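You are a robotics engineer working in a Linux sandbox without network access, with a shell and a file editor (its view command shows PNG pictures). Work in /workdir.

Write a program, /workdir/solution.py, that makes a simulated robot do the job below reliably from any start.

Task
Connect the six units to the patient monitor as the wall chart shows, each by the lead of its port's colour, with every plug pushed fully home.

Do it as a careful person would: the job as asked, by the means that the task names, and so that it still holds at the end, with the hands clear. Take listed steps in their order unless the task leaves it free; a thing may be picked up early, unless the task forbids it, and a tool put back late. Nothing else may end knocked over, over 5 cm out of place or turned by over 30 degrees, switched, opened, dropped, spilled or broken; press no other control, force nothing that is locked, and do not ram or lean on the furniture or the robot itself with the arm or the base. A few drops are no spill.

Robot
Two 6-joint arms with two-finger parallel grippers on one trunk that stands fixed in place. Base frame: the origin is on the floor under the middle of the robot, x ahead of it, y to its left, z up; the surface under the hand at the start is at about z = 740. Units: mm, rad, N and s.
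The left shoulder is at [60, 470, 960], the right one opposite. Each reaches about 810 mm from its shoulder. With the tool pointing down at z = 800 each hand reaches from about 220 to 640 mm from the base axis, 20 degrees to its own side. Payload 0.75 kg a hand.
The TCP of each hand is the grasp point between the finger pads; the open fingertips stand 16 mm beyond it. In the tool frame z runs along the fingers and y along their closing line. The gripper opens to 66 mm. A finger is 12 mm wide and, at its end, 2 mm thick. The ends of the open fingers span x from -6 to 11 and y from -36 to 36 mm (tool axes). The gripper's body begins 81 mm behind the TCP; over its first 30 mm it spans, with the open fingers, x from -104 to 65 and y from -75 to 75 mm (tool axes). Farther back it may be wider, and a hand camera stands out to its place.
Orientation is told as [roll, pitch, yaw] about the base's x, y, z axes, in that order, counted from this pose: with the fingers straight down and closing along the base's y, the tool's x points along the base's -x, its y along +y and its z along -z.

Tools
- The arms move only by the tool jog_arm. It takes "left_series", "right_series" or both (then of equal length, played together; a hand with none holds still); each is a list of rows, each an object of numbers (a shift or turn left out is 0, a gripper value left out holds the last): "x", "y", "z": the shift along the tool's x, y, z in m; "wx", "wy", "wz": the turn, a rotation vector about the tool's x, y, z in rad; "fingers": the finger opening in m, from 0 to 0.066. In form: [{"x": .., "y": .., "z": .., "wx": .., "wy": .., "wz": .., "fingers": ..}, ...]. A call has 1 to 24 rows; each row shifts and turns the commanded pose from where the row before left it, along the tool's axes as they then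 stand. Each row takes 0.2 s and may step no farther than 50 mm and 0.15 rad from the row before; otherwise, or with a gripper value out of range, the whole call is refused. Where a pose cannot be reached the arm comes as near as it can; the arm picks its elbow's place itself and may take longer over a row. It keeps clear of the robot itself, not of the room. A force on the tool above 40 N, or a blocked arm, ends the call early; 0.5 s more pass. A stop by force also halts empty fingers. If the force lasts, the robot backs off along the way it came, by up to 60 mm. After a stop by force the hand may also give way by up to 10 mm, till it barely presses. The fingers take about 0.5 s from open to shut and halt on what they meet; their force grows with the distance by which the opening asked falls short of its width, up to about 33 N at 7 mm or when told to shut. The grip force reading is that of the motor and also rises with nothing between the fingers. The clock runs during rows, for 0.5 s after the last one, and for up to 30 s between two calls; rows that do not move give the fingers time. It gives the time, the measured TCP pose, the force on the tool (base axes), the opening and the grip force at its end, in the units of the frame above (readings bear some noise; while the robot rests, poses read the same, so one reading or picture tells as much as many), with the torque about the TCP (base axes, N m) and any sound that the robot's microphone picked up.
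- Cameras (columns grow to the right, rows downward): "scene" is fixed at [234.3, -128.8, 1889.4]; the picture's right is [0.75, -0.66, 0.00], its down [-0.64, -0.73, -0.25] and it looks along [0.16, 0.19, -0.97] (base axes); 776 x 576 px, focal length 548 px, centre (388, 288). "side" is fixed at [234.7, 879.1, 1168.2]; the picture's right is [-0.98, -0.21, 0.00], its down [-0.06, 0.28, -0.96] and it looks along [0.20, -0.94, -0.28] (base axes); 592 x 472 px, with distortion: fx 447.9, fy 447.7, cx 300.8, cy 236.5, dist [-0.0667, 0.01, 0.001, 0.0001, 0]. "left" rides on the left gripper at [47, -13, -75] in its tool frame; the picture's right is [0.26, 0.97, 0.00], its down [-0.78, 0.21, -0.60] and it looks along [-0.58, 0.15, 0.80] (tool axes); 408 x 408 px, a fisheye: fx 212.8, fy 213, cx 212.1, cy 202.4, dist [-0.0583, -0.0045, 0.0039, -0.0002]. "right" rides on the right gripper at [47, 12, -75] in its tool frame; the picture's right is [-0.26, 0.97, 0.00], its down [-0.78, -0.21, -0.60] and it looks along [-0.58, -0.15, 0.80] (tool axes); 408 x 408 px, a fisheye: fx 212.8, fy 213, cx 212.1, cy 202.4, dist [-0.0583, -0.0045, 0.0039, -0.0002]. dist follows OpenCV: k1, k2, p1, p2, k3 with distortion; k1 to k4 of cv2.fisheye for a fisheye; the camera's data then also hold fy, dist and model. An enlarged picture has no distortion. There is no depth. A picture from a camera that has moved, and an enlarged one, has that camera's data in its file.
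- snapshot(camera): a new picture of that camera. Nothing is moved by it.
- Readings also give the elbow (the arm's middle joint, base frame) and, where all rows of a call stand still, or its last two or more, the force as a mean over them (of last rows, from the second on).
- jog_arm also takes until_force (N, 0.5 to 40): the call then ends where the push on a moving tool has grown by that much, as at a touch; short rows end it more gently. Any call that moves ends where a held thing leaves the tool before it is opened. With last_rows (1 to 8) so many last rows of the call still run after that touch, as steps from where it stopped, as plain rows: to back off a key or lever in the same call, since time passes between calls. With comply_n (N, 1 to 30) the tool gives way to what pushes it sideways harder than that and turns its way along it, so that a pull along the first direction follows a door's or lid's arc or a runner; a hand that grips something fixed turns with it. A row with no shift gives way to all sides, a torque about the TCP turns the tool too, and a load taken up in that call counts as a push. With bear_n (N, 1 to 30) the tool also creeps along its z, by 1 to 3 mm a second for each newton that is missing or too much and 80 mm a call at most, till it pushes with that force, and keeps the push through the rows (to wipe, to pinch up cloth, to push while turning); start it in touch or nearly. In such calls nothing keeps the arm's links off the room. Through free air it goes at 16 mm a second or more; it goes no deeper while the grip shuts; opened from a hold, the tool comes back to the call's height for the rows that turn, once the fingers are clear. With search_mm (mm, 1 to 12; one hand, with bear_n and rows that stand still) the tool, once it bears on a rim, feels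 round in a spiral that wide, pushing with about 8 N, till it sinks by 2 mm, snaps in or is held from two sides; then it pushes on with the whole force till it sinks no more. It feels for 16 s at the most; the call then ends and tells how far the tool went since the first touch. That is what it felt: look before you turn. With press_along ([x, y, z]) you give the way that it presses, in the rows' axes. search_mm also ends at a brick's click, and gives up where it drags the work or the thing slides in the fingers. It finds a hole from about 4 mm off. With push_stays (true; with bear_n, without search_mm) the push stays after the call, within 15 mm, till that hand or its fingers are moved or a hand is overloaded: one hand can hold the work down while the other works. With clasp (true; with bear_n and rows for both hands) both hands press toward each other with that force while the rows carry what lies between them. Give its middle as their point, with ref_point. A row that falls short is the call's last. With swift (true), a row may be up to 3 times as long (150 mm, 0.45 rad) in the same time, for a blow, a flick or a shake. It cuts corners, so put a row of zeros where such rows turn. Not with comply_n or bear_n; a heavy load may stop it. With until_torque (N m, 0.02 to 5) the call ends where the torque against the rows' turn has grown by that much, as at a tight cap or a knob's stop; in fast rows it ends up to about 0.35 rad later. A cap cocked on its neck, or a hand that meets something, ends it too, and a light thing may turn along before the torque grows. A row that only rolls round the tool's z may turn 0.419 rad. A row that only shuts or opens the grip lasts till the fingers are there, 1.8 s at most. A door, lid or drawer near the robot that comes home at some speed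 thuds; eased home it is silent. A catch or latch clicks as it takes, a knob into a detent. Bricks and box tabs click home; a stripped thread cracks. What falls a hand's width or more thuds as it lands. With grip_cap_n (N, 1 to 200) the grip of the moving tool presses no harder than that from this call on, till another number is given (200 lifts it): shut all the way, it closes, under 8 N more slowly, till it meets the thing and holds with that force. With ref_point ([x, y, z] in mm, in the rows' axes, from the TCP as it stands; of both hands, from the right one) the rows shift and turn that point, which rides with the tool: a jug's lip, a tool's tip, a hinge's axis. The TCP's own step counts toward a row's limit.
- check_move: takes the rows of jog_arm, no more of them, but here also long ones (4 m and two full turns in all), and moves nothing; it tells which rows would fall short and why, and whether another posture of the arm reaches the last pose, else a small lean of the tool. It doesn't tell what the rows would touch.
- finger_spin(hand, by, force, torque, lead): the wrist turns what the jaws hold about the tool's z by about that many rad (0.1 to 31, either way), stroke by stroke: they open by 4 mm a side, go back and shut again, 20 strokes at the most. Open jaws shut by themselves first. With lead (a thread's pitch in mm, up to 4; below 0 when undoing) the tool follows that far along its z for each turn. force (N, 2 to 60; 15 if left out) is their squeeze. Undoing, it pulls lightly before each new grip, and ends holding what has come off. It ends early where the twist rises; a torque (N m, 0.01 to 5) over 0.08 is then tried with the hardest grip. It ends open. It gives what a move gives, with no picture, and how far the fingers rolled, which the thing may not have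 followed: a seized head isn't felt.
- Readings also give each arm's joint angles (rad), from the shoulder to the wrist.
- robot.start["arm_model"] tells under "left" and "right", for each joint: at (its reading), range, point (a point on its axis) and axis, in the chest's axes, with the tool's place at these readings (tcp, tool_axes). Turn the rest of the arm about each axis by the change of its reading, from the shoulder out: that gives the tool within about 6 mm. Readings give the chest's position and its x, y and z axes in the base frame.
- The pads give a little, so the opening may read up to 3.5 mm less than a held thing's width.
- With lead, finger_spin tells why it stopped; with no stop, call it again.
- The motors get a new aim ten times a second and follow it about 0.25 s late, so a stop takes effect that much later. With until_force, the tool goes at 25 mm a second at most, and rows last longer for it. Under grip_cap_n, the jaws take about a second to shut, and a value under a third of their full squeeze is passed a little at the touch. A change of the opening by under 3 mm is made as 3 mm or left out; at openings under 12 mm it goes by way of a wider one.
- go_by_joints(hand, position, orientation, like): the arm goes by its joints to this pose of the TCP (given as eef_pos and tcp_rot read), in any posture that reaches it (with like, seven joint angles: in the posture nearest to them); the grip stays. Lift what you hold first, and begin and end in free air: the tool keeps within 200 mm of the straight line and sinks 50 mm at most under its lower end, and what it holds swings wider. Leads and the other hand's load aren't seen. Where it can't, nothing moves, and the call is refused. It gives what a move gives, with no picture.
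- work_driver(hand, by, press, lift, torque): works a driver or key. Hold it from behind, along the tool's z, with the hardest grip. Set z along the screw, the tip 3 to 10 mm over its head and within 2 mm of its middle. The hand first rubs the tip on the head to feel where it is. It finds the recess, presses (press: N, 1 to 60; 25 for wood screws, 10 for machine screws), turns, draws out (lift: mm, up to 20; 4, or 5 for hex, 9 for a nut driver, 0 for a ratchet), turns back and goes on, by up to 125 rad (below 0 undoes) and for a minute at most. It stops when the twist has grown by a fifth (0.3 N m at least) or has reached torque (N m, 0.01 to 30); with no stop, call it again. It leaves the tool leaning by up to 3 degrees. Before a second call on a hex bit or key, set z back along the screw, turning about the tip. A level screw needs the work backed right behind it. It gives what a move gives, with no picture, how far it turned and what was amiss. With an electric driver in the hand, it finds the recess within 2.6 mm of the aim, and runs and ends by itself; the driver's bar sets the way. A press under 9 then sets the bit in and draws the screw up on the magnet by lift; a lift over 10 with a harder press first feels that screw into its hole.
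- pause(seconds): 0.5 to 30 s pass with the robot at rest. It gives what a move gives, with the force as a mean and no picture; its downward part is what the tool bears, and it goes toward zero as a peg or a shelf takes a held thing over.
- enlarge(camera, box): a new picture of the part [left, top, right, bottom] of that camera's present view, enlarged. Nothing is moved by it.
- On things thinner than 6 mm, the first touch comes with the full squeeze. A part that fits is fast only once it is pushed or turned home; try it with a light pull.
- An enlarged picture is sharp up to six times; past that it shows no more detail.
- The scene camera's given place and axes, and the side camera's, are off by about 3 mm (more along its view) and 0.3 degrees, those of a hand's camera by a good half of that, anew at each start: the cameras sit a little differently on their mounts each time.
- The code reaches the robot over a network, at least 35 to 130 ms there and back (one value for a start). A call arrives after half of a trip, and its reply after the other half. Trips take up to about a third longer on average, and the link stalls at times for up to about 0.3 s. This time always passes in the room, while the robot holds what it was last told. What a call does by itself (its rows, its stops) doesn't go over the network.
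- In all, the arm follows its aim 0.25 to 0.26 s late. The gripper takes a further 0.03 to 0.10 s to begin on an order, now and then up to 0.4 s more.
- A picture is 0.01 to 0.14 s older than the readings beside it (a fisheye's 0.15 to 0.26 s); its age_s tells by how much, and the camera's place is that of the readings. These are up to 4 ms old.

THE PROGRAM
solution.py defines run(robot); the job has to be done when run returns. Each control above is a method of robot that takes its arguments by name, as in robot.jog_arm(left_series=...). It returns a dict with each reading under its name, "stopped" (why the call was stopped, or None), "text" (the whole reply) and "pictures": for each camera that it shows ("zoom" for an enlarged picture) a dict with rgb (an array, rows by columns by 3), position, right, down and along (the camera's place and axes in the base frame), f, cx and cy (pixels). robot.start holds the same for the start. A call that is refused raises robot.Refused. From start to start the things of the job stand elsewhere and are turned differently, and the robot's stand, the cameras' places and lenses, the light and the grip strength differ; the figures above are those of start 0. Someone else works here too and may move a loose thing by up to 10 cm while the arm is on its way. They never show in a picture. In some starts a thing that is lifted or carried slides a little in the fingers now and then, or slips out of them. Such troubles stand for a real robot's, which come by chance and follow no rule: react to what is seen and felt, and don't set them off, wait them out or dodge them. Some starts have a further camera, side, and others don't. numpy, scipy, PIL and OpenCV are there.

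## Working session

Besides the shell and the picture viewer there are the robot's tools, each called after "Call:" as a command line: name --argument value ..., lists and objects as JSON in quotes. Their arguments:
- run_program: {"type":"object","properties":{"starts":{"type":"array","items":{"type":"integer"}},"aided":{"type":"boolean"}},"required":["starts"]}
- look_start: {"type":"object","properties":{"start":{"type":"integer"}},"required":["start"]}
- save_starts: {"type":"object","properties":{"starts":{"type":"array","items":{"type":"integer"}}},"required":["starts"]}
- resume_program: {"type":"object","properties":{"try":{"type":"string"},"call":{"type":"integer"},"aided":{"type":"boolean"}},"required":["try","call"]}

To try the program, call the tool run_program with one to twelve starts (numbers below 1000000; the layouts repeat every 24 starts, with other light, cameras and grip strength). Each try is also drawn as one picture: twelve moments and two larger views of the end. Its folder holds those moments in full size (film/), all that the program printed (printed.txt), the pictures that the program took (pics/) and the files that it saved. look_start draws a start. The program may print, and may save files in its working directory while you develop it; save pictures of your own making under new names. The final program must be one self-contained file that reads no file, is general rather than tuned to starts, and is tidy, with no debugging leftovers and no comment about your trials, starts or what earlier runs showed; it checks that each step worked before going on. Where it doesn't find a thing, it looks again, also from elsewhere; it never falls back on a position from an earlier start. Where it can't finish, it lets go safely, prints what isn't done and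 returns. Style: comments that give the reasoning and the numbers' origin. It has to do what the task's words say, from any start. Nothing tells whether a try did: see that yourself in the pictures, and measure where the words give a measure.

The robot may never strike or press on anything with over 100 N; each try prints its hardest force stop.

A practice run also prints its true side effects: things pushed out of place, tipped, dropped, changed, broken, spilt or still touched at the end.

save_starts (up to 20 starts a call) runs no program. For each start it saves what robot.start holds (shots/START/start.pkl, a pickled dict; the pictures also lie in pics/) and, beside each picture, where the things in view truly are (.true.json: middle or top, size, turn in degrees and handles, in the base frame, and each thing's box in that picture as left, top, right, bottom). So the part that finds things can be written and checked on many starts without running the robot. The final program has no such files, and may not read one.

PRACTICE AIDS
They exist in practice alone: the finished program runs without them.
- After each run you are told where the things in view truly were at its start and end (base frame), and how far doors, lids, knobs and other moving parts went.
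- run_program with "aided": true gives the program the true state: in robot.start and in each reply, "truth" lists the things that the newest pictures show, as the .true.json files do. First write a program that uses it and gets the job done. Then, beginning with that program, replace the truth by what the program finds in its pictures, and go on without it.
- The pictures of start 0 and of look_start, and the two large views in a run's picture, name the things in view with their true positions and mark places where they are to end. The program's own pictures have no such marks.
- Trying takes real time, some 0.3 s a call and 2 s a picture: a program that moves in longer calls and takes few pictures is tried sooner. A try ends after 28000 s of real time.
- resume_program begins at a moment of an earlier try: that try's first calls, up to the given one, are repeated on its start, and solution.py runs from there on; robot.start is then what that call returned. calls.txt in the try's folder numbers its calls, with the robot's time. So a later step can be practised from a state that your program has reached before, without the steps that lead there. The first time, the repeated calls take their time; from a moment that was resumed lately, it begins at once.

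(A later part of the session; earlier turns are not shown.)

```bash
cd /workdir && sed -n 400,481p src/m7_job.py; cat src/m4_room.py src/m5_scene.py
```

```text
        raise Trouble(f'the {colour} plug lies out of reach')

    def recover(self):
        """Frees the hand after trouble: a plug that is still held is laid on the open table."""
        arm = self.busy or self.arms[0]
        arm.relax()
        if arm.held is not None and arm.opening > 11:
            colour, name = self.task
            tip = apply(inv(self.port(colour, name)) @ arm.pose @ arm.held, [BODY[0] + TIP[colour], 0, 0])
            if tip[0] > FOUND[colour] + 2 and norm(tip[1:]) < 8:
                self.home.add(self.task)
                self.proud.add(self.task)
                self.let_go(arm)
                return self.check(colour, name)
            arm.grip(0)
            way = self.way_down(arm, colour, name, .5) or next((
                Way(arm, None, None, spot) for spot, _, _ in self.spots(colour, arm.pose @ arm.held, name)
                if self.carry_path(arm, colour, arm.q, *self.landing(arm.held, spot), 3)), None)
            if way:
                return self.set_down(colour, way)
        if arm.pose[2, 3] < self.table + 60 or arm.opening < 20:
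            self.let_go(arm)

    def attempt(self, step, *arguments):
        """Whether a step went through; if not, the hand is freed."""
        try:
            step(*arguments)
            return True
        except Trouble as trouble:
            trouble_seen(self, trouble)  # DEV
        for _ in range(3):
            try:
                self.recover()
                break
            except Trouble as further:
                note('FURTHER', further)  # DEV
        return False

    def connect_lead(self, colour):
        """Two troubles in a row mean that the plug lies badly, so it is then drawn elsewhere by its cable."""
        troubles = 0
        for _ in range(9):
            if len(self.seats(colour)) == 2:
                return
            save(self)  # DEV
            troubles = 0 if self.attempt(self.connect, colour) else troubles + 1
            if troubles >= 2 and len(self.seats(colour)) < 2:
                save(self)  # DEV
                self.attempt(self.tug, colour)

    def connect_all(self):
        """A lead may catch on one that is in already, so at the end every plug is looked at once more."""
        for _ in range(3):
            for colour in self.colours:
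                self.connect_lead(colour)
            save(self)  # DEV
            for key in sorted(self.home, key=lambda key: -self.busy.side * self.port(*key)[1, 3]):
                self.attempt(self.check, *key)
            if len(self.home - self.proud) == 2 * len(self.colours):
                return

    def finish(self):
        for arm in sorted(self.arms, key=lambda arm: arm is not self.busy):
            if arm.held is not None:
                self.attempt(self.let_go, arm)
            self.insist(self.travel, arm, PARK)
        for colour in COLOURS:
            for name in ('monitor', colour):
                if (colour, name) not in self.home - self.proud:
                    print(f'Not done: the {colour} lead is not home in the {label(name)}.')


def run(robot):
    job = Job(robot)
    if job.prepare():
        job.insist(job.find_leads)
        for colour in job.colours:
            job.insist(job.draw_off, colour)
        job.back_up_devices()
        job.sort_leads()
        job.connect_all()
    job.finish()
from m3_arm import *

# ---------------------------------------------------------------- keeping clear
def box(T, low, high, margin):
    """An obstacle: the box from low to high in the frame T, to be cleared by margin."""
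    low, high = np.array(low, float), np.array(high, float)
    return inv(along(T, *(low + high) / 2)), (high - low) / 2, margin


def shell(low, high, spacing=24):
    """Points on the faces of a box."""
    grid = np.array(list(itertools.product(*(np.linspace(a, b, int((b - a) / spacing) + 2) for a, b in zip(low, high)))))
    return grid[(np.isclose(grid, low) | np.isclose(grid, high)).any(1)]


# The hand in the tool frame, from side views of it: sections through a finger (z, the two ends in x, thickness),
# and the finger rail, the motor, the camera, and the housing that stands out on the other side.
FINGER_SECTIONS = np.array([[16, 0, 10, 2], [0, -5, 13, 9], [-18, -12, 17, 17], [-37, -20, 24, 26], [-48, -27, 30, 29],
                            [-76, -20, 20, 29]], float)
HAND_POINTS = np.vstack([shell([-20, -79, -105], [20, 79, -75]), shell([-36, -32, -150], [33, 32, -90]),
                         shell([44, -25, -92], [66, 25, -72]),
                         [[x, y, z] for y in (-25, 0, 25)
                          for x, z in ((-102, -94), (-113, -116), (-73, -137), (-66, -112), (-84, -103), (-93, -128))]])
ARM_RADIUS = 36.


def hand_points(opening):
    z = np.r_[16:-40:-9, -48, -62]
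    near, far, thick = (np.interp(-z, -FINGER_SECTIONS[:, 0], column) for column in FINGER_SECTIONS[:, 1:].T)
    fingers = [np.c_[x, side * (opening / 2 + y), z] for x in (near, far) for y in (0 * thick, thick) for side in (-1, 1)]
    return np.vstack(fingers + [HAND_POINTS])


def clearance(arm, qs, boxes, opening, held=None, share=1):
    """For each posture, how many mm the arm (and a held plug's points) keeps beyond a share of the boxes' margins."""
    joints, _, R, tcp = links(arm.hand, np.atleast_2d(qs))
    local = hand_points(opening) if held is None else np.vstack([hand_points(opening), held])
    hand = local @ R.transpose(0, 2, 1) + tcp[:, None]
    elbow, wrist = joints[:, 2:3], joints[:, 3:4]
    limbs = np.hstack([elbow + np.linspace(0, 1, 8)[:, None] * (wrist - elbow), wrist + 35 * R[:, None, :, 2]])
    points = np.hstack([hand, limbs])
    radii = np.r_[np.zeros(len(local)), np.full(limbs.shape[1], ARM_RADIUS)]
    # The hand must also stay off its own upper arm.
    upper = elbow - SHOULDER[arm.hand]
    lever = hand - SHOULDER[arm.hand]
    foot = np.clip((lever * upper).sum(-1) / (UPPER @ UPPER), 0, 1)
    least = norm(lever - foot[..., None] * upper).min(1) - 75
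    middle = (points.min((0, 1)) + points.max((0, 1))) / 2
    extent = np.ptp(points, axis=(0, 1)) / 2 + ARM_RADIUS
    for into, half, margin in boxes:
        if (np.abs(apply(into, middle)) - np.abs(into[:3, :3]) @ extent - half).max() < margin + 30:
            beyond = np.abs(apply(into, points)) - half
            distance = norm(np.maximum(beyond, 0)) + np.minimum(beyond.max(-1), 0)
            least = np.minimum(least, (distance - radii).min(1) - share * margin)
    return np.minimum(least, 30)


def plan(start, goal, free, rng, tries=150):
    """A joint path from start to goal whose postures all pass free(); None if none is found.

    Two random trees grow towards each other (RRT-connect); the path is then straightened.
    """
    def open_way(a, b):
        qs = np.linspace(a, b, int(norm((b - a) * [3, 3, 3, 1, 1.5, 1]) / .07) + 2)[1:]
        return free(qs[::-4]).all() and free(qs).all()

    if open_way(start, goal):
        return [goal]
    trees = [[start]], [[goal]]
    for i in range(tries):
        grown, other = trees[i % 2], trees[1 - i % 2]
        # Raising the arm is what mostly helps, so the samples lean that way.
        aim = start + rng.uniform(-.1, 1.1) * (goal - start) + rng.normal([0, -.3, -.05, 0, 0, 0], [.2, .25, .25, .4, .4, .4])
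        branch = min(grown, key=lambda path: norm(path[-1] - aim))
        aim = branch[-1] + (aim - branch[-1]) * min(1, rng.uniform(.2, 1.5) / norm(aim - branch[-1]))
        if not open_way(branch[-1], aim):
            continue
        grown.append(branch + [aim])
        for rest in sorted(other, key=lambda path: norm(path[-1] - aim))[:2]:
            if open_way(aim, rest[-1]):
                path = (grown[-1] + rest[::-1])[::-1 if i % 2 else 1]
                route, at = [], 0
                while at < len(path) - 1:
                    at = next(k for k in range(len(path) - 1, at, -1) if k == at + 1 or open_way(path[at], path[k]))
                    route.append(path[at])
                return route
    return None


# ---------------------------------------------------------------- calibration
class Calibration:
    """Finds the joints' zero errors, the cameras' mounts, the table's height and the devices' places together.

    The readings are degrees off, but by constant errors of the joints. Every sighting of an upright device
    whose port lies at a known height constrains these errors, and a least-squares fit over all sightings
    leaves about 0.5 mm.
    """
    # Doubt before any sighting: waist, shoulder, elbow and the three wrist joints, then the camera's mount.
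    ARM_DOUBT = np.array([.03, .012, .012, .08, .05, .08, 2.5, 2.5, 2.5, .004, .004, .004])

    def __init__(self, arms):
        self.arms, self.sightings, self.devices, self.table = arms, [], {}, TABLE
        self.cov = spread(*np.tile(self.ARM_DOUBT, len(arms)), 2.)

    def slopes(self, name, arm, q):
        """How the device's pose as seen from posture q changes with each unknown."""
        T, tool = self.devices[name], forward(arm.hand, q)
        first = 12 * len(self.arms)
        a, d = 12 * self.arms.index(arm), first + 1 + 3 * list(self.devices).index(name)
        J = np.zeros((6, first + 1 + 3 * len(self.devices)))
        J[:, a:a + 6] = -adjoint(inv(T) @ tool) @ jacobian(arm.hand, q)
        J[:, a + 6:a + 12] = -adjoint(inv(T) @ tool @ arm.mount)
        J[2, first] = J[0, d] = J[1, d + 1] = J[5, d + 2] = 1
        return J

    def doubt(self, name, arm, q):
        J = self.slopes(name, arm, q)
        return J @ self.cov @ J.T

    def add(self, name, fit):
        self.sightings.append((name, fit.view, inv(fit.view.pose) @ fit.pose, *fit.evidence()))
        self.devices.setdefault(name, fit.pose)
        first, count = 12 * len(self.arms), len(self.devices)
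        prior = np.r_[np.tile(self.ARM_DOUBT, len(self.arms)), 2., np.tile([300, 300, 1], count)] ** -2.
        for _ in range(4):
            for key, T in self.devices.items():
                self.devices[key] = upright([*T[:2, 3], self.table + PORT_HEIGHT], yaw_of(T))
            known = np.concatenate([np.r_[arm.offsets, offset(arm.given_mount, arm.mount)] for arm in self.arms])
            H, g = np.diag(prior), -prior * np.r_[known, self.table - TABLE, np.zeros(3 * count)]
            for key, view, seen, info, pull in self.sightings:
                view.place()
                J = self.slopes(key, view.arm, view.readings + view.arm.offsets)
                miss = offset(seen, inv(view.pose) @ self.devices[key])
                H, g = H + J.T @ info @ J, g + J.T @ (pull - info @ miss)
            step = np.linalg.solve(H, g)
            for arm, change in zip(self.arms, step[:first].reshape(-1, 12)):
                arm.offsets, arm.mount = arm.offsets + change[:6], nudge(arm.mount, change[6:])
            self.table += step[first]
            for key, (x, y, yaw) in zip(list(self.devices), step[first + 1:].reshape(-1, 3)):
                self.devices[key] = nudge(self.devices[key], np.array([x, y, step[first], 0, 0, yaw]))
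        self.cov = np.linalg.inv(H)
from m4_room import *

# ---------------------------------------------------------------- the bench
STAND = box(np.eye(4), [-400, -610, 0], [182, 610, 834], 8)  # the slab that carries the arms
OPEN = 66.
UNIT_PLACES = np.r_[-120:100:3.], np.r_[-620:-140:3., 140:620:3.]  # where units are looked for, beside the monitor
MONITOR = [0, -121, -40], [112, 121, 172]  # its corners, from the middle of its ports
DEPTH, HALF_WIDTH = 110., 34.  # of a unit
TOP = {'red': 116, 'blue': 92, 'yellow': 116, 'orange': 88, 'green': 66, 'black': 66}  # over the port, with cuff or button
PARK = np.array([0., -.45, 1.75, 0., 1.5, 0.])               # drawn back, clear of the bench and of the other arm


def label(name):
    return name if name == 'monitor' else name + ' unit'


def sight_pose(arm, eye, target, towards, roll):
    """The tool pose that puts the camera at eye and the target in the direction towards (tool axes)."""
    line = unit(target - eye)
    level = unit(np.cross([0, 0, 1], line))
    R = turn(roll * line) @ Rotation.align_vectors([line, level], [unit(towards), [0, 1, 0]], [1e4, 1])[0].as_matrix()
    return frame(R, eye - R @ arm.mount[:3, 3])


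class Bench:
    """What is known of the monitor and the units, and moves that keep clear of them."""

    def __init__(self, robot):
        self.arms = [Arm(robot, hand) for hand in SHOULDER]
        self.calibration = Calibration(self.arms)
        self.devices = self.calibration.devices
        self.rng = np.random.default_rng(1)
        self.colours = []  # of the units, once they have been looked for
        self.busy = None   # the arm that is out over the bench

    @property
    def table(self):
        return self.calibration.table

    def obstacles(self, margin):
        boxes = [STAND, box(np.eye(4), [-100, -900, 0], [1200, 900, self.table - 4], margin)]
        if 'monitor' not in self.devices:
            return boxes + [box(np.eye(4), [440, -900, 0], [1200, 900, 960], margin)]
        monitor = self.devices['monitor']
        boxes += [box(monitor, *MONITOR, margin), box(monitor, [130, -900, -40], [400, 900, 900], 0)]
        if self.colours:
            return boxes + [box(self.devices[c], [0, -35, -40], [112, 35, TOP[c]], margin) for c in self.colours]
        return boxes + [box(monitor, [-50, -700, -40], [200, 700, 112], margin)]

    def hidden(self, view, P):
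        """Whether a device stands between the camera and the points."""
        covered = np.zeros(P.shape[:-1], bool)
        for name, T in self.devices.items():
            centre, half = ([57, 0, 65], [55, 120, 105]) if name == 'monitor' else ([57, 0, 10], [55, 34, 50])
            covered |= crosses_box(apply(inv(T), view.eye), apply(inv(T), P), centre, half) < 1
        return covered

    def free(self, arm, margin, ends=(), opening=None, held=None, leeway=0.):
        """A test of postures. The margin shrinks towards the ends of a move, which may lie close to things; a move
        that begins in touch with something may go no deeper."""
        boxes, opening, tcps = self.obstacles(margin), opening or arm.opening, [links(arm.hand, q)[3] for q in ends]
        if ends:
            leeway = max(leeway, 1 - clearance(arm, ends[0], boxes, opening, held, 0)[0])

        def test(qs):
            share = np.min([np.ones(len(qs))] + [norm(links(arm.hand, qs)[3] - tcp) / 150 for tcp in tcps], 0)
            return arm.within(qs, .03) & (clearance(arm, qs, boxes, opening, held, share) > -leeway)
        return test

    def travel(self, arm, q, margin=25, opening=None):
        self.use(arm)
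        for margin in (margin, margin / 3):
            route = plan(arm.q, q, self.free(arm, margin, [arm.q, q], min(arm.opening, opening or OPEN)), self.rng)
            if route:
                return arm.swing(route, rest=3, fingers=opening)
        raise Trouble(f'no free way for the {arm.hand} arm')

    def use(self, arm):
        """One arm at a time is out over the bench."""
        if self.busy not in (None, arm):
            self.travel(self.busy, PARK)
        self.busy = arm

    def arms_for(self, point):
        """The arm on the point's side first; near the middle, the one that is out already."""
        return sorted(self.arms, key=lambda arm: -arm.side * point[1] - 200 * (arm is self.busy))

    def viewpoints(self, arm, target, low, high, count, margin, roll=.3):
        """Postures from which the camera, somewhere in the box low to high, sees the target past the fingers."""
        options = []
        for _ in range(count):
            towards = np.array([5, 0, 16]) - arm.mount[:3, 3] + self.rng.uniform([0, -12, 0], [18, 12, 0])
            T = sight_pose(arm, self.rng.uniform(low, high), target, towards, self.rng.uniform(-roll, roll))
            options += [q for q in arm.postures(T) if abs(q[4]) > .25]
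        options = np.reshape(options, (-1, 6))
        return options[self.free(arm, margin, opening=OPEN)(options)] if len(options) else options

    def calibrate(self, arm, wanted=7):
        """Sights the monitor from the postures that tell most about the arm's errors."""
        count = 0
        for _ in range(2 * wanted):
            if count < 2:
                target = apply(self.devices['monitor'], [0, 0, 50]) if self.devices else np.array([520., 0, 820])
                options = self.viewpoints(arm, target, [170, -120, 960], [260, 120, 1060], 20, 70)
                q = min(options, key=lambda q: norm(q - arm.q) - 3 * np.sign(q[4]))
            else:
                monitor = self.devices['monitor']
                target = apply(monitor, [0, 0, 55])
                options = self.viewpoints(arm, target, target + [-330, -230, 30], target + [-170, 230, 220], 80, 50, 1.)
                precision = np.linalg.inv(spread(.7, .7, .7, .003, .003, .003))
                q = max(options, key=lambda q: np.linalg.slogdet(
                    np.eye(6) + precision @ self.calibration.doubt('monitor', arm, q))[1] - .1 * norm(q - arm.q))
            self.travel(arm, q, 45)
            view = arm.view(target, 170 if count == 0 else 135)
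            guess = find_row(view, self.table + PORT_HEIGHT)
            if guess is None:
                note('no row')  # DEV
                continue
            view.balance(apply(guess, lattice([0], np.r_[-100:101:4], np.r_[18:42:4])), 1 / (count + 1))
            fit = Fit(view, guess, spread(8, 4, 4, .07, .07, .07), device_model('monitor'))
            note(arm.hand, q, fit.hits, '%.2f' % fit.share, eul(fit.pose))  # DEV
            if fit.share > .7 and fit.hits > 200:
                self.calibration.add('monitor', fit)
                note('     ', np.degrees(arm.offsets), eul(self.devices['monitor']), self.table)  # DEV
                count += 1
                if count == wanted:
                    return
        if count < 4:
            raise Trouble('the monitor was not found')

    def face(self, target, low, high):
        """Turns a camera on a target, by the nearest free posture that has it in a box relative to the target."""
        for count, arm in itertools.product((30, 200), self.arms_for(target)):
            options = self.viewpoints(arm, target, target + low, target + high, count, 30)
            if len(options):
                self.travel(arm, min(options, key=lambda q: norm(q - arm.q) - 3 * np.sign(q[4])), opening=OPEN)
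                return arm
        raise Trouble('the cameras find no place to look from')

    def find_units(self, side):
        """Looks along one side of the monitor, further views following only while a unit is missing."""
        monitor = self.devices['monitor']
        for y, x in ((240, -250), (370, -250), (170, -170), (300, -170), (450, -220), (540, -250), (280, -300)):
            if sum((T[1, 3] - monitor[1, 3]) * side > 100 for T in self.devices.values()) == 3:
                return
            target = apply(monitor, [-15, side * y, 0])
            view = self.face(target, [x - 30, -60, 150], [x + 30, 60, 200]).view(target, 125)
            for colour in COLOURS:
                if colour in self.devices:
                    continue
                guess = find_plate(view, monitor, colour, *UNIT_PLACES, self.port(colour, 'monitor'))
                if guess is not None:
                    fit = Fit(view, guess, spread(3, 3, 1, .004, .004, .2), device_model(colour))
                    note(colour, fit.hits, eul(inv(monitor) @ fit.pose))  # DEV
                    if fit.share > .7 and fit.hits > 55:
                        self.calibration.add(colour, fit)

    def port(self, colour, name):
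        return along(self.devices[name], 0, ROW[colour] if name == 'monitor' else 0)

    def sight(self, view, colour, name, reach, hidden=None):
        """Whether the view shows a device's plate within reach of where it was; if so, the device is placed anew."""
        other = self.devices.get(colour, np.eye(4)) if name == 'monitor' else self.port(colour, 'monitor')
        found = find_plate(view, self.port(colour, name), colour, np.r_[-reach:reach:3.], np.r_[-reach:reach:1.5], other)
        for port in [self.port(colour, name)][:name == 'monitor'] + [found][:found is not None]:
            guess = port @ inv(self.port(colour, name)) @ self.devices[name]
            for yaw in (.01, .06, .2) if name == 'monitor' else (.08, .3):
                fit = Fit(view, guess, spread(4, 2.5, 1, .003, .003, yaw), device_model(name), hidden)
                note('port', name, fit.hits, '%.2f' % fit.share, eul(inv(self.devices[name]) @ fit.pose))  # DEV
                if fit.hits > 40 and fit.share > .62:
                    self.devices[name] = level(fit.pose)
                    return True
        return False

    def find_device(self, colour, name, hidden=None, aside=0):
        """Looks for a device where it was, then more widely and from elsewhere."""
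        target = self.port(colour, name)[:3, 3]
        for reach, back, side in ((45, 150, aside), (120, 230, 0), (120, 200, 90), (120, 200, -90)):
            view = self.face(target, [-back - 40, side - 35, 150], [-back, side + 35, 200]).view(target, reach + 20)
            if self.sight(view, colour, name, reach, hidden):
                return view
        raise Trouble(f'the {colour} port of the {label(name)} was not found')

    def slack(self, name):
        """How far a unit stands before the rail. All devices are equally deep, and the monitor stands against it."""
        rear = apply(inv(self.devices['monitor']) @ self.devices[name], lattice([DEPTH], (-HALF_WIDTH, HALF_WIDTH), [0]))
        return DEPTH - rear[:, 0].max()

    def fingertips_before(self, line, opening):
        """Brings a hand's fingertips before a device's face, ready to push along a line."""
        options = []
        for (rank, arm), tilt in itertools.product(enumerate(self.arms_for(line[:3, 3])), np.radians([45, 55, 35])):
            nose = frame((turn([0, -tilt, 0]) @ DOWN).T, [0, 0, 15.5])  # between the fingertips' front corners
            for q in arm.postures(along(line, -30) @ inv(nose)):
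                path = arm.follow(q, [along(line, -8) @ inv(nose)])
                if path and self.free(arm, 3, opening=opening)(np.array(path)).all():
                    cost = norm(q - arm.q) + 25 * max(0, .4 - abs(q[4])) + 8 * abs(tilt - np.pi / 4) + 4 * rank
                    options.append((cost + 20 * (not arm.follow(q, [along(line, 45) @ inv(nose)])), arm, nose, q))
        if not options:
            raise Trouble('a device that stands off the rail cannot be reached')
        _, arm, nose, q = min(options, key=lambda option: option[0])
        self.travel(arm, q, opening=opening)
        push = Push(arm, nose, line)
        push.line_up((16, 9, 2))
        return push

    def back_up_monitor(self):
        """Slides the monitor against the rail: pushed at an outer port it turns away at 14 N, and a plug takes up to
        25. Its ends are pushed by turns; each push brings the other end forward by a third as much."""
        ahead = np.median([yaw_of(T) for T in self.devices.values()])
        side = 1 if yaw_of(self.devices['monitor']) > ahead else -1
        for count in range(7):
            line = along(self.devices['monitor'], 0, 72 * side)
            push, force = self.fingertips_before(line, 18), 11
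            while force < 21 and norm(push.arm.force) < 30 and push.tip[0] < 35:
                made = push.step(2, force)
                force += 3 if made < 1.5 else -1.5 * (made > 5)  # at speed it would strike the rail
            made = max(0, push.tip[0])
            note('backed monitor', push.tip.round(1))  # DEV
            push.withdraw(40)
            if made > 2:  # it turns about a point some 135 mm from the push
                self.devices['monitor'] = along(line @ upright([made, 0, 0], -side * made / 135), 0, -72 * side)
                self.find_device('blue', 'monitor')
            if count and made < 6:
                return
            side = -side

    def back_up(self, colour):
        """Slides a unit straight back until the rail holds it: it gives way to 2 N."""
        push = self.fingertips_before(self.devices[colour], 30)
        while push.tip[0] < 130 and (push.step(8, 3) > 3 or push.step(2.5, 7) > 1.2):
            pass
        self.devices[colour] = along(push.line, max(0, push.tip[0] - 1))
        note('backed', colour, push.tip, 'slack %.0f' % self.slack(colour))  # DEV
        push.withdraw(40)
```

```bash
cd /workdir && cat src/m2_vision.py; cat exp/log.py exp/common.py exp/e11.py build.py; ls src; cat src/m0* 2>/dev/null
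```

```text
from m1_geom import *

# ---------------------------------------------------------------- pictures
# A finger as two convex pieces in the tool frame, y counted outward from its pad.
FINGER = (np.array([[0, 0, 15], [10, 0, 15.5], [0, 2, 15], [10, 2, 15.5], [-21, 6, -54], [20, 5.5, -37],
                    [23, 20, -38], [-15, 20, -54], [20, 7, -60]]),
          np.array([[x, y, z] for y in (6.5, 34)
                    for x, z in ((20, -37), (28, -43), (32, -54), (28, -81), (-20, -81), (-20, -56))]))
FINGER_PLANES = [ConvexHull(piece).equations for piece in FINGER]
# Hue of each lead in degrees, and how far light and camera may shift it.
HUE = {'red': (4, 11), 'orange': (24, 10), 'yellow': (48, 12), 'green': (125, 35), 'blue': (219, 22)}
WHITE = np.array([1.03, 1, .95])  # the tint of the monitor's face that these hues go with


def camera_pose(picture):
    axes = np.c_[picture['right'], picture['down'], picture['along']]
    return frame(Rotation.from_matrix(axes).as_matrix(), picture['position'])


class View:
    """A hand camera's picture, placed by the arm's joints and calibration rather than by the given pose."""

    def __init__(self, picture, arm):
        self.arm, self.readings, self.opening = arm, arm.readings.copy(), arm.opening
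        self.rgb = np.float32(np.minimum(picture['rgb'] * arm.gains, 255 * arm.gains.min()))  # glare stays white
        self.size = np.array(self.rgb.shape[1::-1])
        self.f = np.array([picture['f'], picture.get('fy', picture['f'])])
        self.c = np.array([picture['cx'], picture['cy']])
        self.k = picture['dist'] if picture.get('model') == 'fisheye' else None
        self.place()

    def place(self):
        self.tool = forward(self.arm.hand, self.readings + self.arm.offsets)
        self.pose = self.tool @ self.arm.mount
        self.eye = self.pose[:3, 3]

    def bend(self, angle):
        return np.polyval([*self.k[::-1], 1], np.minimum(angle, 1.4) ** 2)

    def project(self, P):
        X = (P - self.eye) @ self.pose[:3, :3]
        if self.k is None:
            return X[..., :2] / np.maximum(X[..., 2:], 1e-3) * self.f + self.c
        angle = np.arctan2(norm(X[..., :2]), X[..., 2])
        return unit(X[..., :2]) * (angle * self.bend(angle))[..., None] * self.f + self.c

    def rays(self, uv):
        m = (uv - self.c) / self.f
        z = np.ones_like(m[..., :1])
        if self.k is not None:
            angle = radius = norm(m)[..., None]
            for _ in range(6):
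                angle = radius / self.bend(angle)
            m, z = unit(m) * np.sin(angle), np.cos(angle)
        return unit(np.concatenate([m, z], -1)) @ self.pose[:3, :3].T

    def on_level(self, uv, z):
        d = self.rays(uv)
        return self.eye + d * (z - self.eye[2]) / np.minimum(d[..., 2:], -1e-3)

    def inside(self, uv, margin=0):
        """Within the picture and within the lens's circle, which ends 1 rad off the axis."""
        radius = norm((uv - self.c) / self.f)
        return ((uv >= margin) & (uv <= self.size - 1 - margin)).all(-1) & (radius < (1.5 if self.k is None else .93))

    def behind_fingers(self, uv, margin=2.5):
        d = self.rays(uv) @ self.tool[:3, :3]
        hit = np.zeros(d.shape[:-1], bool)
        for side, planes in itertools.product((-1, 1), FINGER_PLANES):
            eye = self.arm.mount[:3, 3] * [1, side, 1] - [0, self.opening / 2, 0]
            rate = (d * [1, side, 1]) @ planes[:, :3].T
            t = (margin - planes[:, :3] @ eye - planes[:, 3]) / np.where(np.abs(rate) < 1e-9, 1e-9, rate)
            hit |= np.where(rate < 0, t, 0).max(-1) < np.where(rate > 0, t, 1e9).min(-1)
        return hit

    def sample(self, uv, image):
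        flat = np.clip(uv, -9, 9999).astype(np.float32).reshape(-1, uv.shape[-2], 2)
        values = np.concatenate([cv2.remap(image, part, None, cv2.INTER_LINEAR, borderMode=cv2.BORDER_REPLICATE)
                                 for part in np.array_split(flat, len(flat) // 30000 + 1)])
        return values.reshape(uv.shape[:-1] + image.shape[2:])

    def balance(self, P, share):
        """Takes a share of the camera's colour cast out of this and all later views; P are mostly white points."""
        uv = self.project(P)
        whites = self.sample(uv, self.rgb)[self.inside(uv) & ~self.behind_fingers(uv)]
        if len(whites) > len(P) / 2:
            cast = (np.median(whites, 0) + 1) / WHITE
            change = (cast.mean() / cast) ** share
            self.arm.gains, self.rgb = self.arm.gains * change, self.rgb * np.float32(change)

    def cover(self, P, colour, black=.5):
        """How far each point is seen in a lead's colour. Against the table, which fills most views, black is half as
        bright; a glossy top two thirds."""
        rgb = self.sample(self.project(P), self.rgb)
        if colour == 'black':
            return ramp(rgb.max(-1) / np.percentile(self.rgb.max(-1), 70), black, black - .15) * pale(rgb)
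        return likeness(rgb, colour)

    def clutter(self, P, own=None):
        """How far any lead covers each point. The own lead, which is about to move, counts less, and a point out of
        sight counts a little."""
        uv = self.project(P)
        covered = np.max([self.cover(P, colour) * (.3 if colour == own else 1) for colour in COLOURS], 0)
        return np.where(self.inside(uv) & ~self.behind_fingers(uv), covered, .05)


def ramp(x, low, high):
    return np.clip((x - low) / (high - low), 0, 1)


def likeness(rgb, colour):
    hsv = cv2.cvtColor(np.ascontiguousarray(rgb, np.float32).reshape(-1, 1, 3), cv2.COLOR_RGB2HSV).reshape(rgb.shape)
    hue, width = HUE[colour]
    off = np.abs((hsv[..., 0] - hue + 180) % 360 - 180) / width
    saturation = hsv[..., 1] * hsv[..., 2] / (hsv[..., 2] + 12)  # grain makes dark pixels look saturated
    least = .38 if colour in ('orange', 'yellow') else .25       # the table is a pale tint of these two
    return ramp(off, 1.3, .7) * ramp(saturation, least, least + .18)


def pale(rgb):
    return ramp(np.ptp(rgb, axis=-1) / (rgb.max(-1) + 10), .35, .25)


def darker(a, b):
    return ramp(np.log((b.mean(-1) + 8) / (a.mean(-1) + 8)), 0, .45)


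def dark_edge(inner, outer):
    return darker(inner, outer) * pale(outer)


def plate_edge(colour):
    if colour == 'black':  # the other plates are dark too, but their channels differ by over 0.3 of the face's white
        return lambda inner, outer: dark_edge(inner, outer) * ramp(np.ptp(inner, axis=-1) / (outer.mean(-1) + 5), .25, .16)
    return lambda inner, outer: (ramp(likeness(inner, colour) - likeness(outer, colour), 0, 1) * pale(outer)
                                 * (outer.mean(-1) > inner.min(-1)))


def plug_edge(colour, faint=False):
    """With faint, any step in brightness counts in part: a held plug is seen against plates of its own colour and
    pads that mirror it, and a black one's glossy top is lighter than the screen."""
    def score(inner, outer):
        step = .6 * ramp(norm(np.log((inner + 20) / (outer + 20))), .05, .25) if faint else 0
        if colour == 'black':
            clear = np.maximum(darker(inner, outer), 1 - pale(outer))
            return np.maximum(clear, step) * pale(inner) * ramp(inner.mean(-1), 150, 110)
        own = likeness(inner, colour)
        return np.maximum(own - likeness(outer, colour), step * own)
    return score


# ---------------------------------------------------------------- outlines
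# An outline is an array of edge points, each with its place, its direction and the way out of the thing.
def stretch(a, b, out, n):
    a, b = np.array(a, float), np.array(b, float)
    s = (np.arange(n)[:, None] + .5) / n
    return np.hstack([a + s * (b - a), np.tile(unit(b - a), (n, 1)), np.tile(out, (n, 1))])


def rectangle(y, z, width, height, corner, n=16):
    a, b = width / 2, height / 2
    return np.vstack([stretch([0, y - a + corner, z + s * b], [0, y + a - corner, z + s * b], [0, 0, s], n)
                      for s in (-1, 1)] +
                     [stretch([0, y + s * a, z - b + corner], [0, y + s * a, z + b - corner], [0, s, 0], n)
                      for s in (-1, 1)])


def circle(middle, axis, radius, step):
    angles, across = np.arange(0, 2 * np.pi, step / radius)[:, None], unit(np.cross(axis, [.1, 1, .2]))
    out = np.cos(angles) * across + np.sin(angles) * np.cross(axis, across)
    return np.hstack([middle + radius * out, np.cross(axis, out), out])


def crosses_box(eye, P, centre, half):
    """How far along the sight lines from eye (0) through P (1) they enter a box; inf where they miss it."""
    d = P - eye
    d = np.where(np.abs(d) < 1e-9, 1e-9, d)
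    a, b = (np.subtract(centre, half) - eye) / d, (np.add(centre, half) - eye) / d
    enter, leave = np.minimum(a, b).max(-1), np.maximum(a, b).min(-1)
    return np.where((enter < leave) & (leave > 0), enter, np.inf)


def body_outline(eye, grazing, rounding=2., step=.8):
    """The silhouette of a plug's body, without the edges of faces that are seen at under grazing rad."""
    parts, inner, e = [], BODY - rounding, np.eye(3)
    for i, sj, sk, side in itertools.product(range(3), (-1, 1), (-1, 1), (-1, 1)):
        j, k = (i + 1) % 3, (i + 2) % 3
        middle = sj * inner[j] * e[j] + sk * inner[k] * e[k]
        v = (eye - middle) * (1 - e[i])
        c = min(rounding / norm(v), 1)
        n = c * unit(v) + side * np.sqrt(1 - c * c) * np.cross(e[i], unit(v))
        facing = max(sj * (eye - middle)[j], sk * (eye - middle)[k]) - rounding
        if n[j] * sj > 0 and n[k] * sk > 0 and facing > grazing * norm(eye - middle):
            parts.append(stretch(middle + rounding * n - inner[i] * e[i], middle + rounding * n + inner[i] * e[i],
                                 n, int(2 * inner[i] / step)))
    for corner in itertools.product((-1, 1), repeat=3):
        ring = circle(inner * corner, unit(eye - inner * corner), rounding, step)
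        parts.append(ring[(ring[:, 6:] * corner > 0).all(1)])
    return np.vstack(parts)


def relief_outline(eye, wide=4.5, narrow=2.8):
    v = eye * [0, 1, 1]
    c = (wide + (wide - narrow) / RELIEF * (eye[0] + BODY[0])) / norm(v)
    if abs(c) >= 1:
        return np.zeros((0, 9))
    normals = [c * unit(v) + s * np.sqrt(1 - c * c) * np.cross([1, 0, 0], unit(v)) for s in (-1, 1)]
    return np.vstack([stretch(wide * n - [BODY[0], 0, 0], narrow * n - [BODY[0] + RELIEF, 0, 0], n, 14)
                      for n in normals])


def plug_model(colour, held=False, grazing=.156):
    """Glossy faces mirror the background where they are seen at under 9 degrees, which shifts their edges.
    A held plug is seen from behind, so its cone lies before the body, and is near enough to show against it."""
    def parts(eye):
        body, relief = body_outline(eye, grazing), relief_outline(eye)
        body = body[crosses_box(eye, body[:, :3], [-22, 0, 0], [8, 3.5, 3.5]) == np.inf]
        if held:
            foot = circle([-BODY[0], 0, 0], [1, 0, 0], 4.5, .8)
            relief = np.vstack([relief[::2], foot[foot[:, 6:] @ unit(eye * [0, 1, 1]) > 0]])
        else:
            relief = relief[crosses_box(eye, relief[:, :3], [0, 0, 0], BODY + .3) == np.inf]
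        return [(np.vstack([body, relief]), plug_edge(colour, held))]
    return parts


def device_model(name):
    """A unit shows its plate; the monitor six plates with round corners, and its screen above them."""
    if name == 'monitor':
        parts = [(rectangle(y, 0, *PLATE, 4.5), plate_edge(colour)) for colour, y in ROW.items()]
        parts.append((rectangle(0, 104.2, 216, 111.8, 6, 30), dark_edge))
    else:
        parts = [(rectangle(0, 0, *PLATE, 1.5, 24), plate_edge(name))]
    return lambda eye: parts


def find_edges(view, T, outline, score, reach):
    """Looks up to reach pixels across an outline for the best edge; gives it to a fraction of a pixel."""
    P = apply(T, outline[:, :3])
    uv = view.project(P)
    tangent = unit(view.project(P + .1 * outline[:, 3:6] @ T[:3, :3].T) - uv)
    normal = tangent[:, ::-1] * [1, -1]
    normal *= np.sign(((view.project(P + .1 * outline[:, 6:] @ T[:3, :3].T) - uv) * normal).sum(1))[:, None]
    gap = 3  # pixels from an edge to where its blur has ended
    s = np.arange(-reach - gap, reach + gap + 1)
    at = uv[:, None] + s[:, None] * normal[:, None]
    rgb = sum(view.sample(at + k * tangent[:, None], view.rgb) for k in (-1.5, 0, 1.5)) / 3
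    inner, outer = rgb[:, :-2 * gap], rgb[:, 2 * gap:]
    good = score(inner, outer) * view.inside(at[:, gap:-gap], gap)
    steep = norm(rgb[:, gap + 1:1 - gap] - rgb[:, gap - 1:-gap - 1]) / (norm(outer - inner) + 5)
    best = (good * np.minimum(steep, 1) * np.exp(-.5 * (s[gap:-gap] / reach) ** 2)).argmax(1)
    i = np.arange(len(outline))
    window = rgb[i[:, None], best[:, None] + np.arange(2 * gap + 1)]
    contrast = window[:, :1] - window[:, -1:]
    covered = ((window - window[:, -1:]) * contrast).sum(-1) / ((contrast ** 2).sum(-1) + 1e-6)
    where = s[best] + np.clip(covered, -.2, 1.2).sum(1) - .5
    return uv + where[:, None] * normal, normal, (good[i, best] > .3) & (steep[i, best] > .25)


class Fit:
    """A thing's pose from its edges in one view, starting from the belief (T, cov).

    info and pull hold what the picture alone says: the cost of a nudge d is d.info.d / 2 - pull.d.
    share is the part of the edge points in sight that were found where the pose puts them.
    """

    def __init__(self, view, T, cov, model, hidden=None, held=False):
        self.view, self.pose, self.hits, self.share = view, T, 0, 0.
        self.info, self.pull = np.zeros((6, 6)), np.zeros(6)
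        prior, reach, rounds = np.linalg.inv(cov), None, 0
        while rounds < 2:
            parts = [part for part in model(apply(inv(self.pose), view.eye)) if len(part[0])]
            if not parts:
                return
            P = np.vstack([outline[:, :3] for outline, _ in parts])
            uv = view.project(apply(self.pose, P))
            seen = view.inside(uv, 3) & (held | ~view.behind_fingers(uv))
            if hidden:
                seen &= ~hidden(view, apply(self.pose, P))
            if seen.sum() < 8:
                return
            if reach is None:
                J = self.slopes(P[seen])[1]
                reach = np.clip(2 * np.median(np.sqrt(np.einsum('nai,ij,naj->n', J, cov, J))), 3, 45)
            found = [find_edges(view, self.pose, outline, score, round(reach)) for outline, score in parts]
            edges, normals, good = (np.concatenate(column) for column in zip(*found))
            good &= seen
            scale = max(.6, reach / 5)
            for _ in range(4):
                at, J = self.slopes(P[good])
                miss, J = ((at - edges[good]) * normals[good]).sum(1), np.einsum('na,nai->ni', normals[good], J)
                weights = .36 / (scale ** 2 + miss ** 2)  # a point counts as good to a pixel; far ones fade out
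                self.info, self.pull = J.T * weights @ J, -J.T * weights @ miss
                step = np.linalg.solve(self.info + prior, self.pull - prior @ offset(T, self.pose))
< truncated lines 295-304 >
... at[0]) / 1e-4 for a in at[1:]], -1)

    def evidence(self):
        """info and pull, weakened by what the calibration leaves open of the camera's own place."""
        blur = np.linalg.inv(np.eye(6) + self.info @ camera_doubt(self.view, self.pose))
        return blur @ self.info, blur @ self.pull


def camera_doubt(view, T):
    """The calibrated tool pose is good to 0.5 mm and 0.12 degrees: the same doubt for a thing at T."""
    A = adjoint(inv(T) @ view.tool)
    return A @ spread(.5, .5, .5, .002, .002, .002) @ A.T


def find_row(view, height):
    """The monitor's rough pose from the row of plates, even where the camera is degrees off; or None."""
    spots = {}
    for colour in HUE:
        mask = (likeness(view.rgb, colour) > .5).astype(np.uint8)
        outlines = cv2.findContours(mask, cv2.RETR_EXTERNAL, cv2.CHAIN_APPROX_SIMPLE)[0]
        cv2.drawContours(mask, [o for o in outlines if cv2.contourArea(o) > .6 * cv2.contourArea(cv2.convexHull(o))],
                         -1, 1, -1)
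        count, _, stats, centres = cv2.connectedComponentsWithStats(cv2.erode(mask, np.ones((4, 4))))
        if count > 1:
            spots[colour] = view.on_level(centres[1:][np.argsort(-stats[1:, 4])[:12]], height)
    best, pose = 3., None  # four plates in line are needed
    for a, b in itertools.combinations(spots, 2):
        for p, q in itertools.product(spots[a], spots[b]):
            step = (p - q) / (ROW[a] - ROW[b])
            scale = norm(step)
            if .6 < scale < 1.6 and step[1] > .6 * scale:
                centre = p - ROW[a] * step
                score = sum(max(0, 1 - (norm(spots[c] - centre - ROW[c] * step).min() / (10 * scale)) ** 2)
                            for c in spots)
                if score > best:
                    best, pose = score, upright(view.eye + (centre - view.eye) / scale, np.arctan2(-step[0], step[1]))
    return pose


def find_plate(view, T, colour, xs, ys, other):
    """The place on a level grid in the frame T that looks most like a plate, bar the colour's other port; or None."""
    places = np.stack(np.meshgrid(xs, ys, [0]), -1).reshape(-1, 3)
    uv = view.project(apply(T, places))
    places = places[view.inside(uv, 10) & ~view.behind_fingers(uv, 0) & (norm(apply(inv(other) @ T, places)) > 50)]
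    if not len(places):
        return None
    outline = rectangle(0, 0, *PLATE, 1.5, 3)
    inner, outer = (view.sample(view.project(apply(T, places[:, None] + outline[:, :3] + step * outline[:, 6:])),
                                view.rgb) for step in (-4, 4))
    score = plate_edge(colour)(inner, outer).mean(1)
    return along(T, *places[score.argmax()]) if score.max() > .4 else None


# Shapes as seen from above: where the colour has to be, zones where it has to lack, the room that one find takes up,
# and how many finds are wanted. A plug's colour fills its body and cone, and lacks at its tip, at its sides and beside
# the cone.
PLUG_SHAPE = (np.vstack([lattice((-9, -3, 3, 9), (-4, 4)), [[-19, 0], [-25, 0]]]),
              [lattice([25], (-6, 0, 6)), lattice((-28, -22), (-12, 12))] + [lattice((-8, 0, 8), [y]) for y in (-18, 18)],
              [30, 14, 1], 5)
CABLE_SHAPE = lattice(np.r_[-12:13:4], [0]), [lattice((-9, 0, 9), [y]) for y in (-7.5, 7.5)], [12, 6, 1], 40


def find_shapes(view, shape, colour, middle, half, hidden):
    """Rough poses of a shape in a level square round a point, likeliest first."""
    inner, bare, room, count = shape
    cells = np.arange(-half, half, 1.5)
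    P = middle + np.stack(np.meshgrid(cells, cells, [0], indexing='ij'), -1).reshape(len(cells), -1, 3)
    uv = view.project(P)
    rgb, seen = view.sample(uv, view.rgb), view.inside(uv)
    seen[seen] = ~view.behind_fingers(uv[seen], 1) & ~hidden(view, P[seen])
    if colour == 'black':
        # Colourless and, where it is glossy, still a third darker than the brightest surface within 45 mm (the table).
        table = cv2.dilate(cv2.erode(rgb.max(-1), np.ones((11, 11))), np.ones((71, 71))) + 5
        mask = ramp(rgb.max(-1) / table, .75, .5) * ramp(np.ptp(rgb, axis=-1) / table, .16, .1)
    else:
        mask = likeness(rgb, colour)
    # Shadows, edges and the floor are dark as well, so a black plug must be seen to have the table all round it.
    filled, covered = (cv2.blur(np.float32(np.where(seen, mask, unseen)), (3, 3)) for unseen in (0, colour == 'black'))
    headings, scores = np.radians(np.r_[0:360:10]), []
    for heading in headings:
        def mean(image, zone):
            steps = np.round(zone @ turn([0, 0, heading])[:2, :2].T / 1.5).astype(int)
            return sum(np.roll(image, -step, (0, 1)) for step in steps) / len(zone)
        around = [mean(covered, zone) for zone in bare]
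        scores.append(mean(filled, inner) - np.mean(around, 0) - .3 * np.max(around, 0) * (colour == 'black'))
    best, guesses = np.max(scores, 0) * (np.abs(P - middle).max(-1) < half - 15), []
    while best.max() > .5 and len(guesses) < count:
        i, j = np.unravel_index(best.argmax(), best.shape)
        guesses.append(upright(P[i, j], headings[np.argmax([score[i, j] for score in scores])]))
        best[(np.abs(apply(inv(guesses[-1]), P)) < room).all(-1)] = 0
    return guesses


def match_plug(view, model, poses, shifts, tolerance):
    """Tries a plug's whole silhouette in each pose with each shift; gives the best poses first.

    An edge counts within tolerance mm. How well each place shows one is tabled for 16 directions beforehand.
    """
    middle, score = poses[0][:3, 3], model(view.eye)[0][1]
    gap = max(2., tolerance * view.f[0] / norm(view.eye - middle))
    count = int(2 * (norm(shifts).max() + 30) / tolerance)
    grid = view.project(middle) + gap / 2 * np.stack(np.meshgrid(*[np.arange(-count, count + 1)] * 2), -1)
    smooth, angles = cv2.GaussianBlur(view.rgb, None, gap / 4), np.arange(16) * np.pi / 8
    table = np.array([score(view.sample(grid - step, smooth), view.sample(grid + step, smooth))
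                      for step in gap * np.c_[np.cos(angles), np.sin(angles)]], np.float32)
    centres = np.float32((view.project(middle + shifts) - grid[0, 0]) * 2 / gap + .5)
    scales = np.float32(norm(view.eye - middle) / norm(view.eye - middle - shifts))
    ranked = []
    for T in poses:
        outline = model(apply(inv(T), view.eye))[0][0][::2]
        uv, ahead, out = (view.project(apply(T, outline[:, :3] + d)) for d in (0, outline[:, 3:6], outline[:, 6:]))
        normal = (ahead - uv)[:, ::-1] * [1, -1]
        normal *= np.sign((normal * (out - uv)).sum(1))[:, None]
        cells = centres[:, None] + scales[:, None, None] * np.float32((uv - view.project(middle)) * 2 / gap)
        u, v = np.clip(cells, 0, 2 * count).astype(int).transpose(2, 0, 1)
        direction = np.round(np.arctan2(normal[:, 1], normal[:, 0]) * 8 / np.pi).astype(int)
        scores = (table[direction, v, u] - .3) @ norm(normal)  # long edges count more, missing ones against
        ranked.append((scores.max(), shifted(T, shifts[scores.argmax()])))
    return [T for _, T in sorted(ranked, key=lambda pair: -pair[0])]


def fit_loose(view, colour, guess, hidden):
    """A loose plug near a guess. Most lie flat, but a twisted cable rolls its plug, and may hold it in the air."""
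    doubt = spread(2.5, 2.5, 1.5, .05, .05, .1)
    fit = Fit(view, guess, doubt, plug_model(colour), hidden)
    if fit.share > .93:
        return fit
    poses = [frame(Rotation.from_euler('xyz', angles + [0, 0, yaw_of(guess)]).as_matrix(), guess[:3, 3])
             for angles in np.radians(lattice(range(-75, 91, 15), range(-20, 21, 10), range(-21, 22, 7)))]
    sight = view.eye - guess[:3, 3]
    shifts = lattice(np.r_[-9:10:1.5], np.r_[-9:10:1.5], (-4, 5, 14)) @ [*view.pose[:3, :2].T, sight / sight[2]]
    fits = [Fit(view, T, spread(1.5, 1.5, 3, .1, .1, .06), plug_model(colour), hidden)
            for T in match_plug(view, plug_model(colour, grazing=-1), poses, shifts, 1.3)[:6]]
    # A cable that passes its tip can make a plug look the other way round.
    flat = [fit, Fit(view, fit.pose @ upright([0, 0, 0], np.pi), doubt, plug_model(colour), hidden)]
    for other in flat + fits:  # a cable's edges can pass for a plug's, but it does not fill them
        inside = apply(other.pose, lattice(np.r_[-10:11:4], (-6, -2, 2, 6), (-4, 0, 4)))
        seen = ~view.behind_fingers(view.project(inside), 0) & ~hidden(view, inside)
        other.share *= ramp(((view.cover(inside, colour, .8) > .2) & seen).sum() / max(1, seen.sum()), .4, .7)
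    return max(flat + fits, key=lambda other: other.share + .06 * (other in flat))


def fit_held(view, colour, held):
    """A held plug: it may have slid along the pads, and the cable's pull pitches it between them."""
    T, pads = view.tool @ held, view.tool[:3, 1]
    poses = [frame(turn(angle * pads) @ T[:3, :3], T[:3, 3]) for angle in np.radians(np.r_[-60:61:2])]
    shifts = lattice(np.r_[-12:13:1.5], (-.5, 0, .5), np.r_[-9:9.1:.5]) @ [T[:3, 0], pads, np.cross(T[:3, 0], pads)]
    fits = [Fit(view, T, spread(1.5, .5, .7, .025, .035, .01), plug_model(colour, True), held=True)
            for T in match_plug(view, plug_model(colour, True, -1), poses, shifts, .5)[:3]]
    return max(fits, key=lambda fit: fit.hits)


def fit_seated(view, colour, seat):
    """A plug in its port, anywhere between home and nearly out."""
    shifts = lattice(np.r_[2:-TIP[colour]:-.5], (-.7, 0, .7), [0]) @ seat[:3, :3].T
    poses = [rolled(seat, angle) for angle in np.radians(np.r_[-90:90:10] if colour in ROUND else [0])]
    return Fit(view, match_plug(view, plug_model(colour, True, -1), poses, shifts, 1.)[0],
               spread(1.5, .5, .1, .05, .005, .01), plug_model(colour, True))
import pickle,time,traceback,os,io
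np.set_printoptions(precision=2,suppress=True,linewidth=200)
class Log:
    def __init__(s,robot): s.robot=robot;s.log=[('start',{},robot.start)];s.start=robot.start;s.Refused=robot.Refused;s.t=0
    def __getattr__(s,n):
        if n.startswith('__'): raise AttributeError(n)
        def f(**k):
            t=time.time();r=getattr(s.robot,n)(**k);s.t+=time.time()-t;s.log.append((n,k,r));return r
        return f
    def save(s):
        for _,_,r in s.log:
            for p in r.get('pictures',{}).values(): p['rgb']=None
        pickle.dump(s.log,open('log.pkl','wb'))
ROBOT=None
def run(robot):
    global ROBOT
    ROBOT=robot=Log(robot);t=time.time()
    try: main(robot)
    finally:
        robot.save();print('calls',len(robot.log)-1,'real %.0f s, in calls %.0f s'%(time.time()-t,robot.t))
def eul(T): return np.r_[T[:3,3],np.degrees(Rotation.from_matrix(T[:3,:3]).as_euler('xyz'))]
def fromeul(e): return frame(Rotation.from_euler('xyz',np.radians(e[3:])).as_matrix(),e[:3])
BASE=0
def N(): return len(ROBOT.log)-1+BASE
def note(*a):
    with open('notes.txt','a') as f: print(N(),*a,file=f)

def save(B):
    for a in B.arms: a.robot=None
    class P(pickle.Pickler):
        def persistent_id(s,o): return 'BASE' if isinstance(o,np.ndarray) and o.dtype==np.float32 and o.size>100000 and o is not getattr(getattr(B,'survey',0),'rgb',0) else o.__name__ if isinstance(o,type) and globals().get(o.__name__) is o and o.__module__==Arm.__module__ else None
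    P(open('state_%d.pkl'%N(),'wb')).dump(B);note('saved')
    r=[r for _,_,r in ROBOT.log if 'left_eef_pos' in r][-1];pickle.dump((r['time'],np.add(r['left_eef_pos'],r['right_eef_pos'])),open('state_%d.key'%N(),'wb'))
    for a in B.arms: a.robot=ROBOT
def restore(run,n):
    global BASE
    class U(pickle.Unpickler):
        def persistent_load(s,p): return globals().get(p,Trouble)
    B=U(open('/workdir/runs/%s/state_%d.pkl'%(run,n),'rb')).load();BASE=n
    for a in B.arms: a.robot=ROBOT
    return B
def extra(r): return [l for l in r['text'].split('\n') if l and not l.startswith(('left_','right_','time','chest','left joints allow','right joints allow','stops so far'))]
class Abort(Exception): pass
LIMIT=[8]
def trouble_seen(B,t):
    note('TROUBLE',t);print(N(),t);LIMIT[0]-=1
    if LIMIT[0]<=0:
        B.busy.view();raise Abort
def prepare(robot):
    B=Job(robot)
    for a in B.arms: a.command(PARK)
    for a in B.arms:
        B.calibrate(a);B.park(a)
    for a in B.arms:
        B.use(a);B.find_units(a)
    save(B);return B
def say(A,P,col,tag):
    note(tag,eul(inv(P)@along(A.pose@A.held,14+TIP[col])).round(1),'F',(P[:3,:3].T@A.force).round(0),A.opening,*extra(A.reply))
def raw(A,rows,**k):
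    A.read(ROBOT.jog_arm(**{A.hand+'_series':rows},**k));A.aim=A.readings.copy()
def watch(P,start=0,cam='side'):
    c=pickle.load(open('/workdir/shots/%d/start.pkl'%start,'rb'))['pictures'][cam]
    X=apply(inv(camera_pose(c)),apply(P,[-10,0,0]));u,v=X[:2]/X[2]*c['f']+[c['cx'],c['cy']]
    ROBOT.enlarge(camera=cam,box=[int(u-49),int(v-39),int(u+49),int(v+39)])
def upto(B,col,name):
    plugs=sorted(B.locate(col),key=lambda T:T[0,3])
    for plug in plugs[::-1 if name=='monitor' else 1]:
        way=B.way_in(col,plug,name)
        if way: break
    A=way[0];B.pick(col,plug,*way);B.inspect(A,col);B.carry(A,col,*B.approach(A,A.held,col,name));B.inspect(A,col);B.sight_port(A,col,name);save(B);return A
def again(robot):
    """the saved state that belongs to the moment this run resumes at"""
    import glob
    best=None
    for f in sorted(glob.glob('/workdir/runs/*/state_*.key')):
        k=pickle.load(open(f,'rb'))
        d=abs(k[0]-robot.start['time'])+np.abs(np.array(k[1])-robot.start['left_eef_pos']-np.array(robot.start['right_eef_pos'])).sum()
        if best is None or d<=best[0]: best=d,f
    f=best[1];print('restored',f[14:],'%.1f'%best[0]);return restore(f.split('/')[-2],int(f.split('_')[-1][:-4]))
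def main(robot):
    fresh=robot.start['time']<1
    B=Job(robot) if fresh else again(robot)
    B.proud=getattr(B,'proud',set());B.colours=getattr(B,'sequence',None) or B.colours
    try:
        if fresh: B.prepare()
        if B.survey is None: B.insist(B.find_leads);B.todo=True
        if getattr(B,'todo',0):
            for c in B.colours: B.insist(B.draw_off,c)
            B.back_up_devices();B.sort_leads();B.todo=False
        B.connect_all()
        for y in (300,0,-300)[::int(B.busy.side)]: B.overlook(y)
        B.finish()
    except Abort: pass
    finally: print('home',len(B.home),B.proud)
"""python3 build.py            -> final solution.py
   python3 build.py EXP        -> src + exp/log.py + exp/EXP.py (EXP defines main(robot))"""
import sys,re,glob
files=sorted(glob.glob('src/m*.py'))
if len(sys.argv)>1: files+=['exp/log.py']+['exp/%s.py'%e for e in sys.argv[1:]]
out=''
for f in files:
    s=open(f).read()
    s=re.sub(r'^from (\w+) import \*\n+','',s,flags=re.M)
    if len(sys.argv)==1: s=re.sub(r'^.*# DEV\n','',s,flags=re.M)
    out+=s.rstrip('\n')+'\n\n\n'
open('solution.py','w').write(out.rstrip('\n')+'\n')
compile(out,'solution.py','exec')
print(len(out.split('\n')),'lines')
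m1_geom.py
m2_vision.py
m3_arm.py
m4_room.py
m5_scene.py
m6_ways.py
m7_job.py
```

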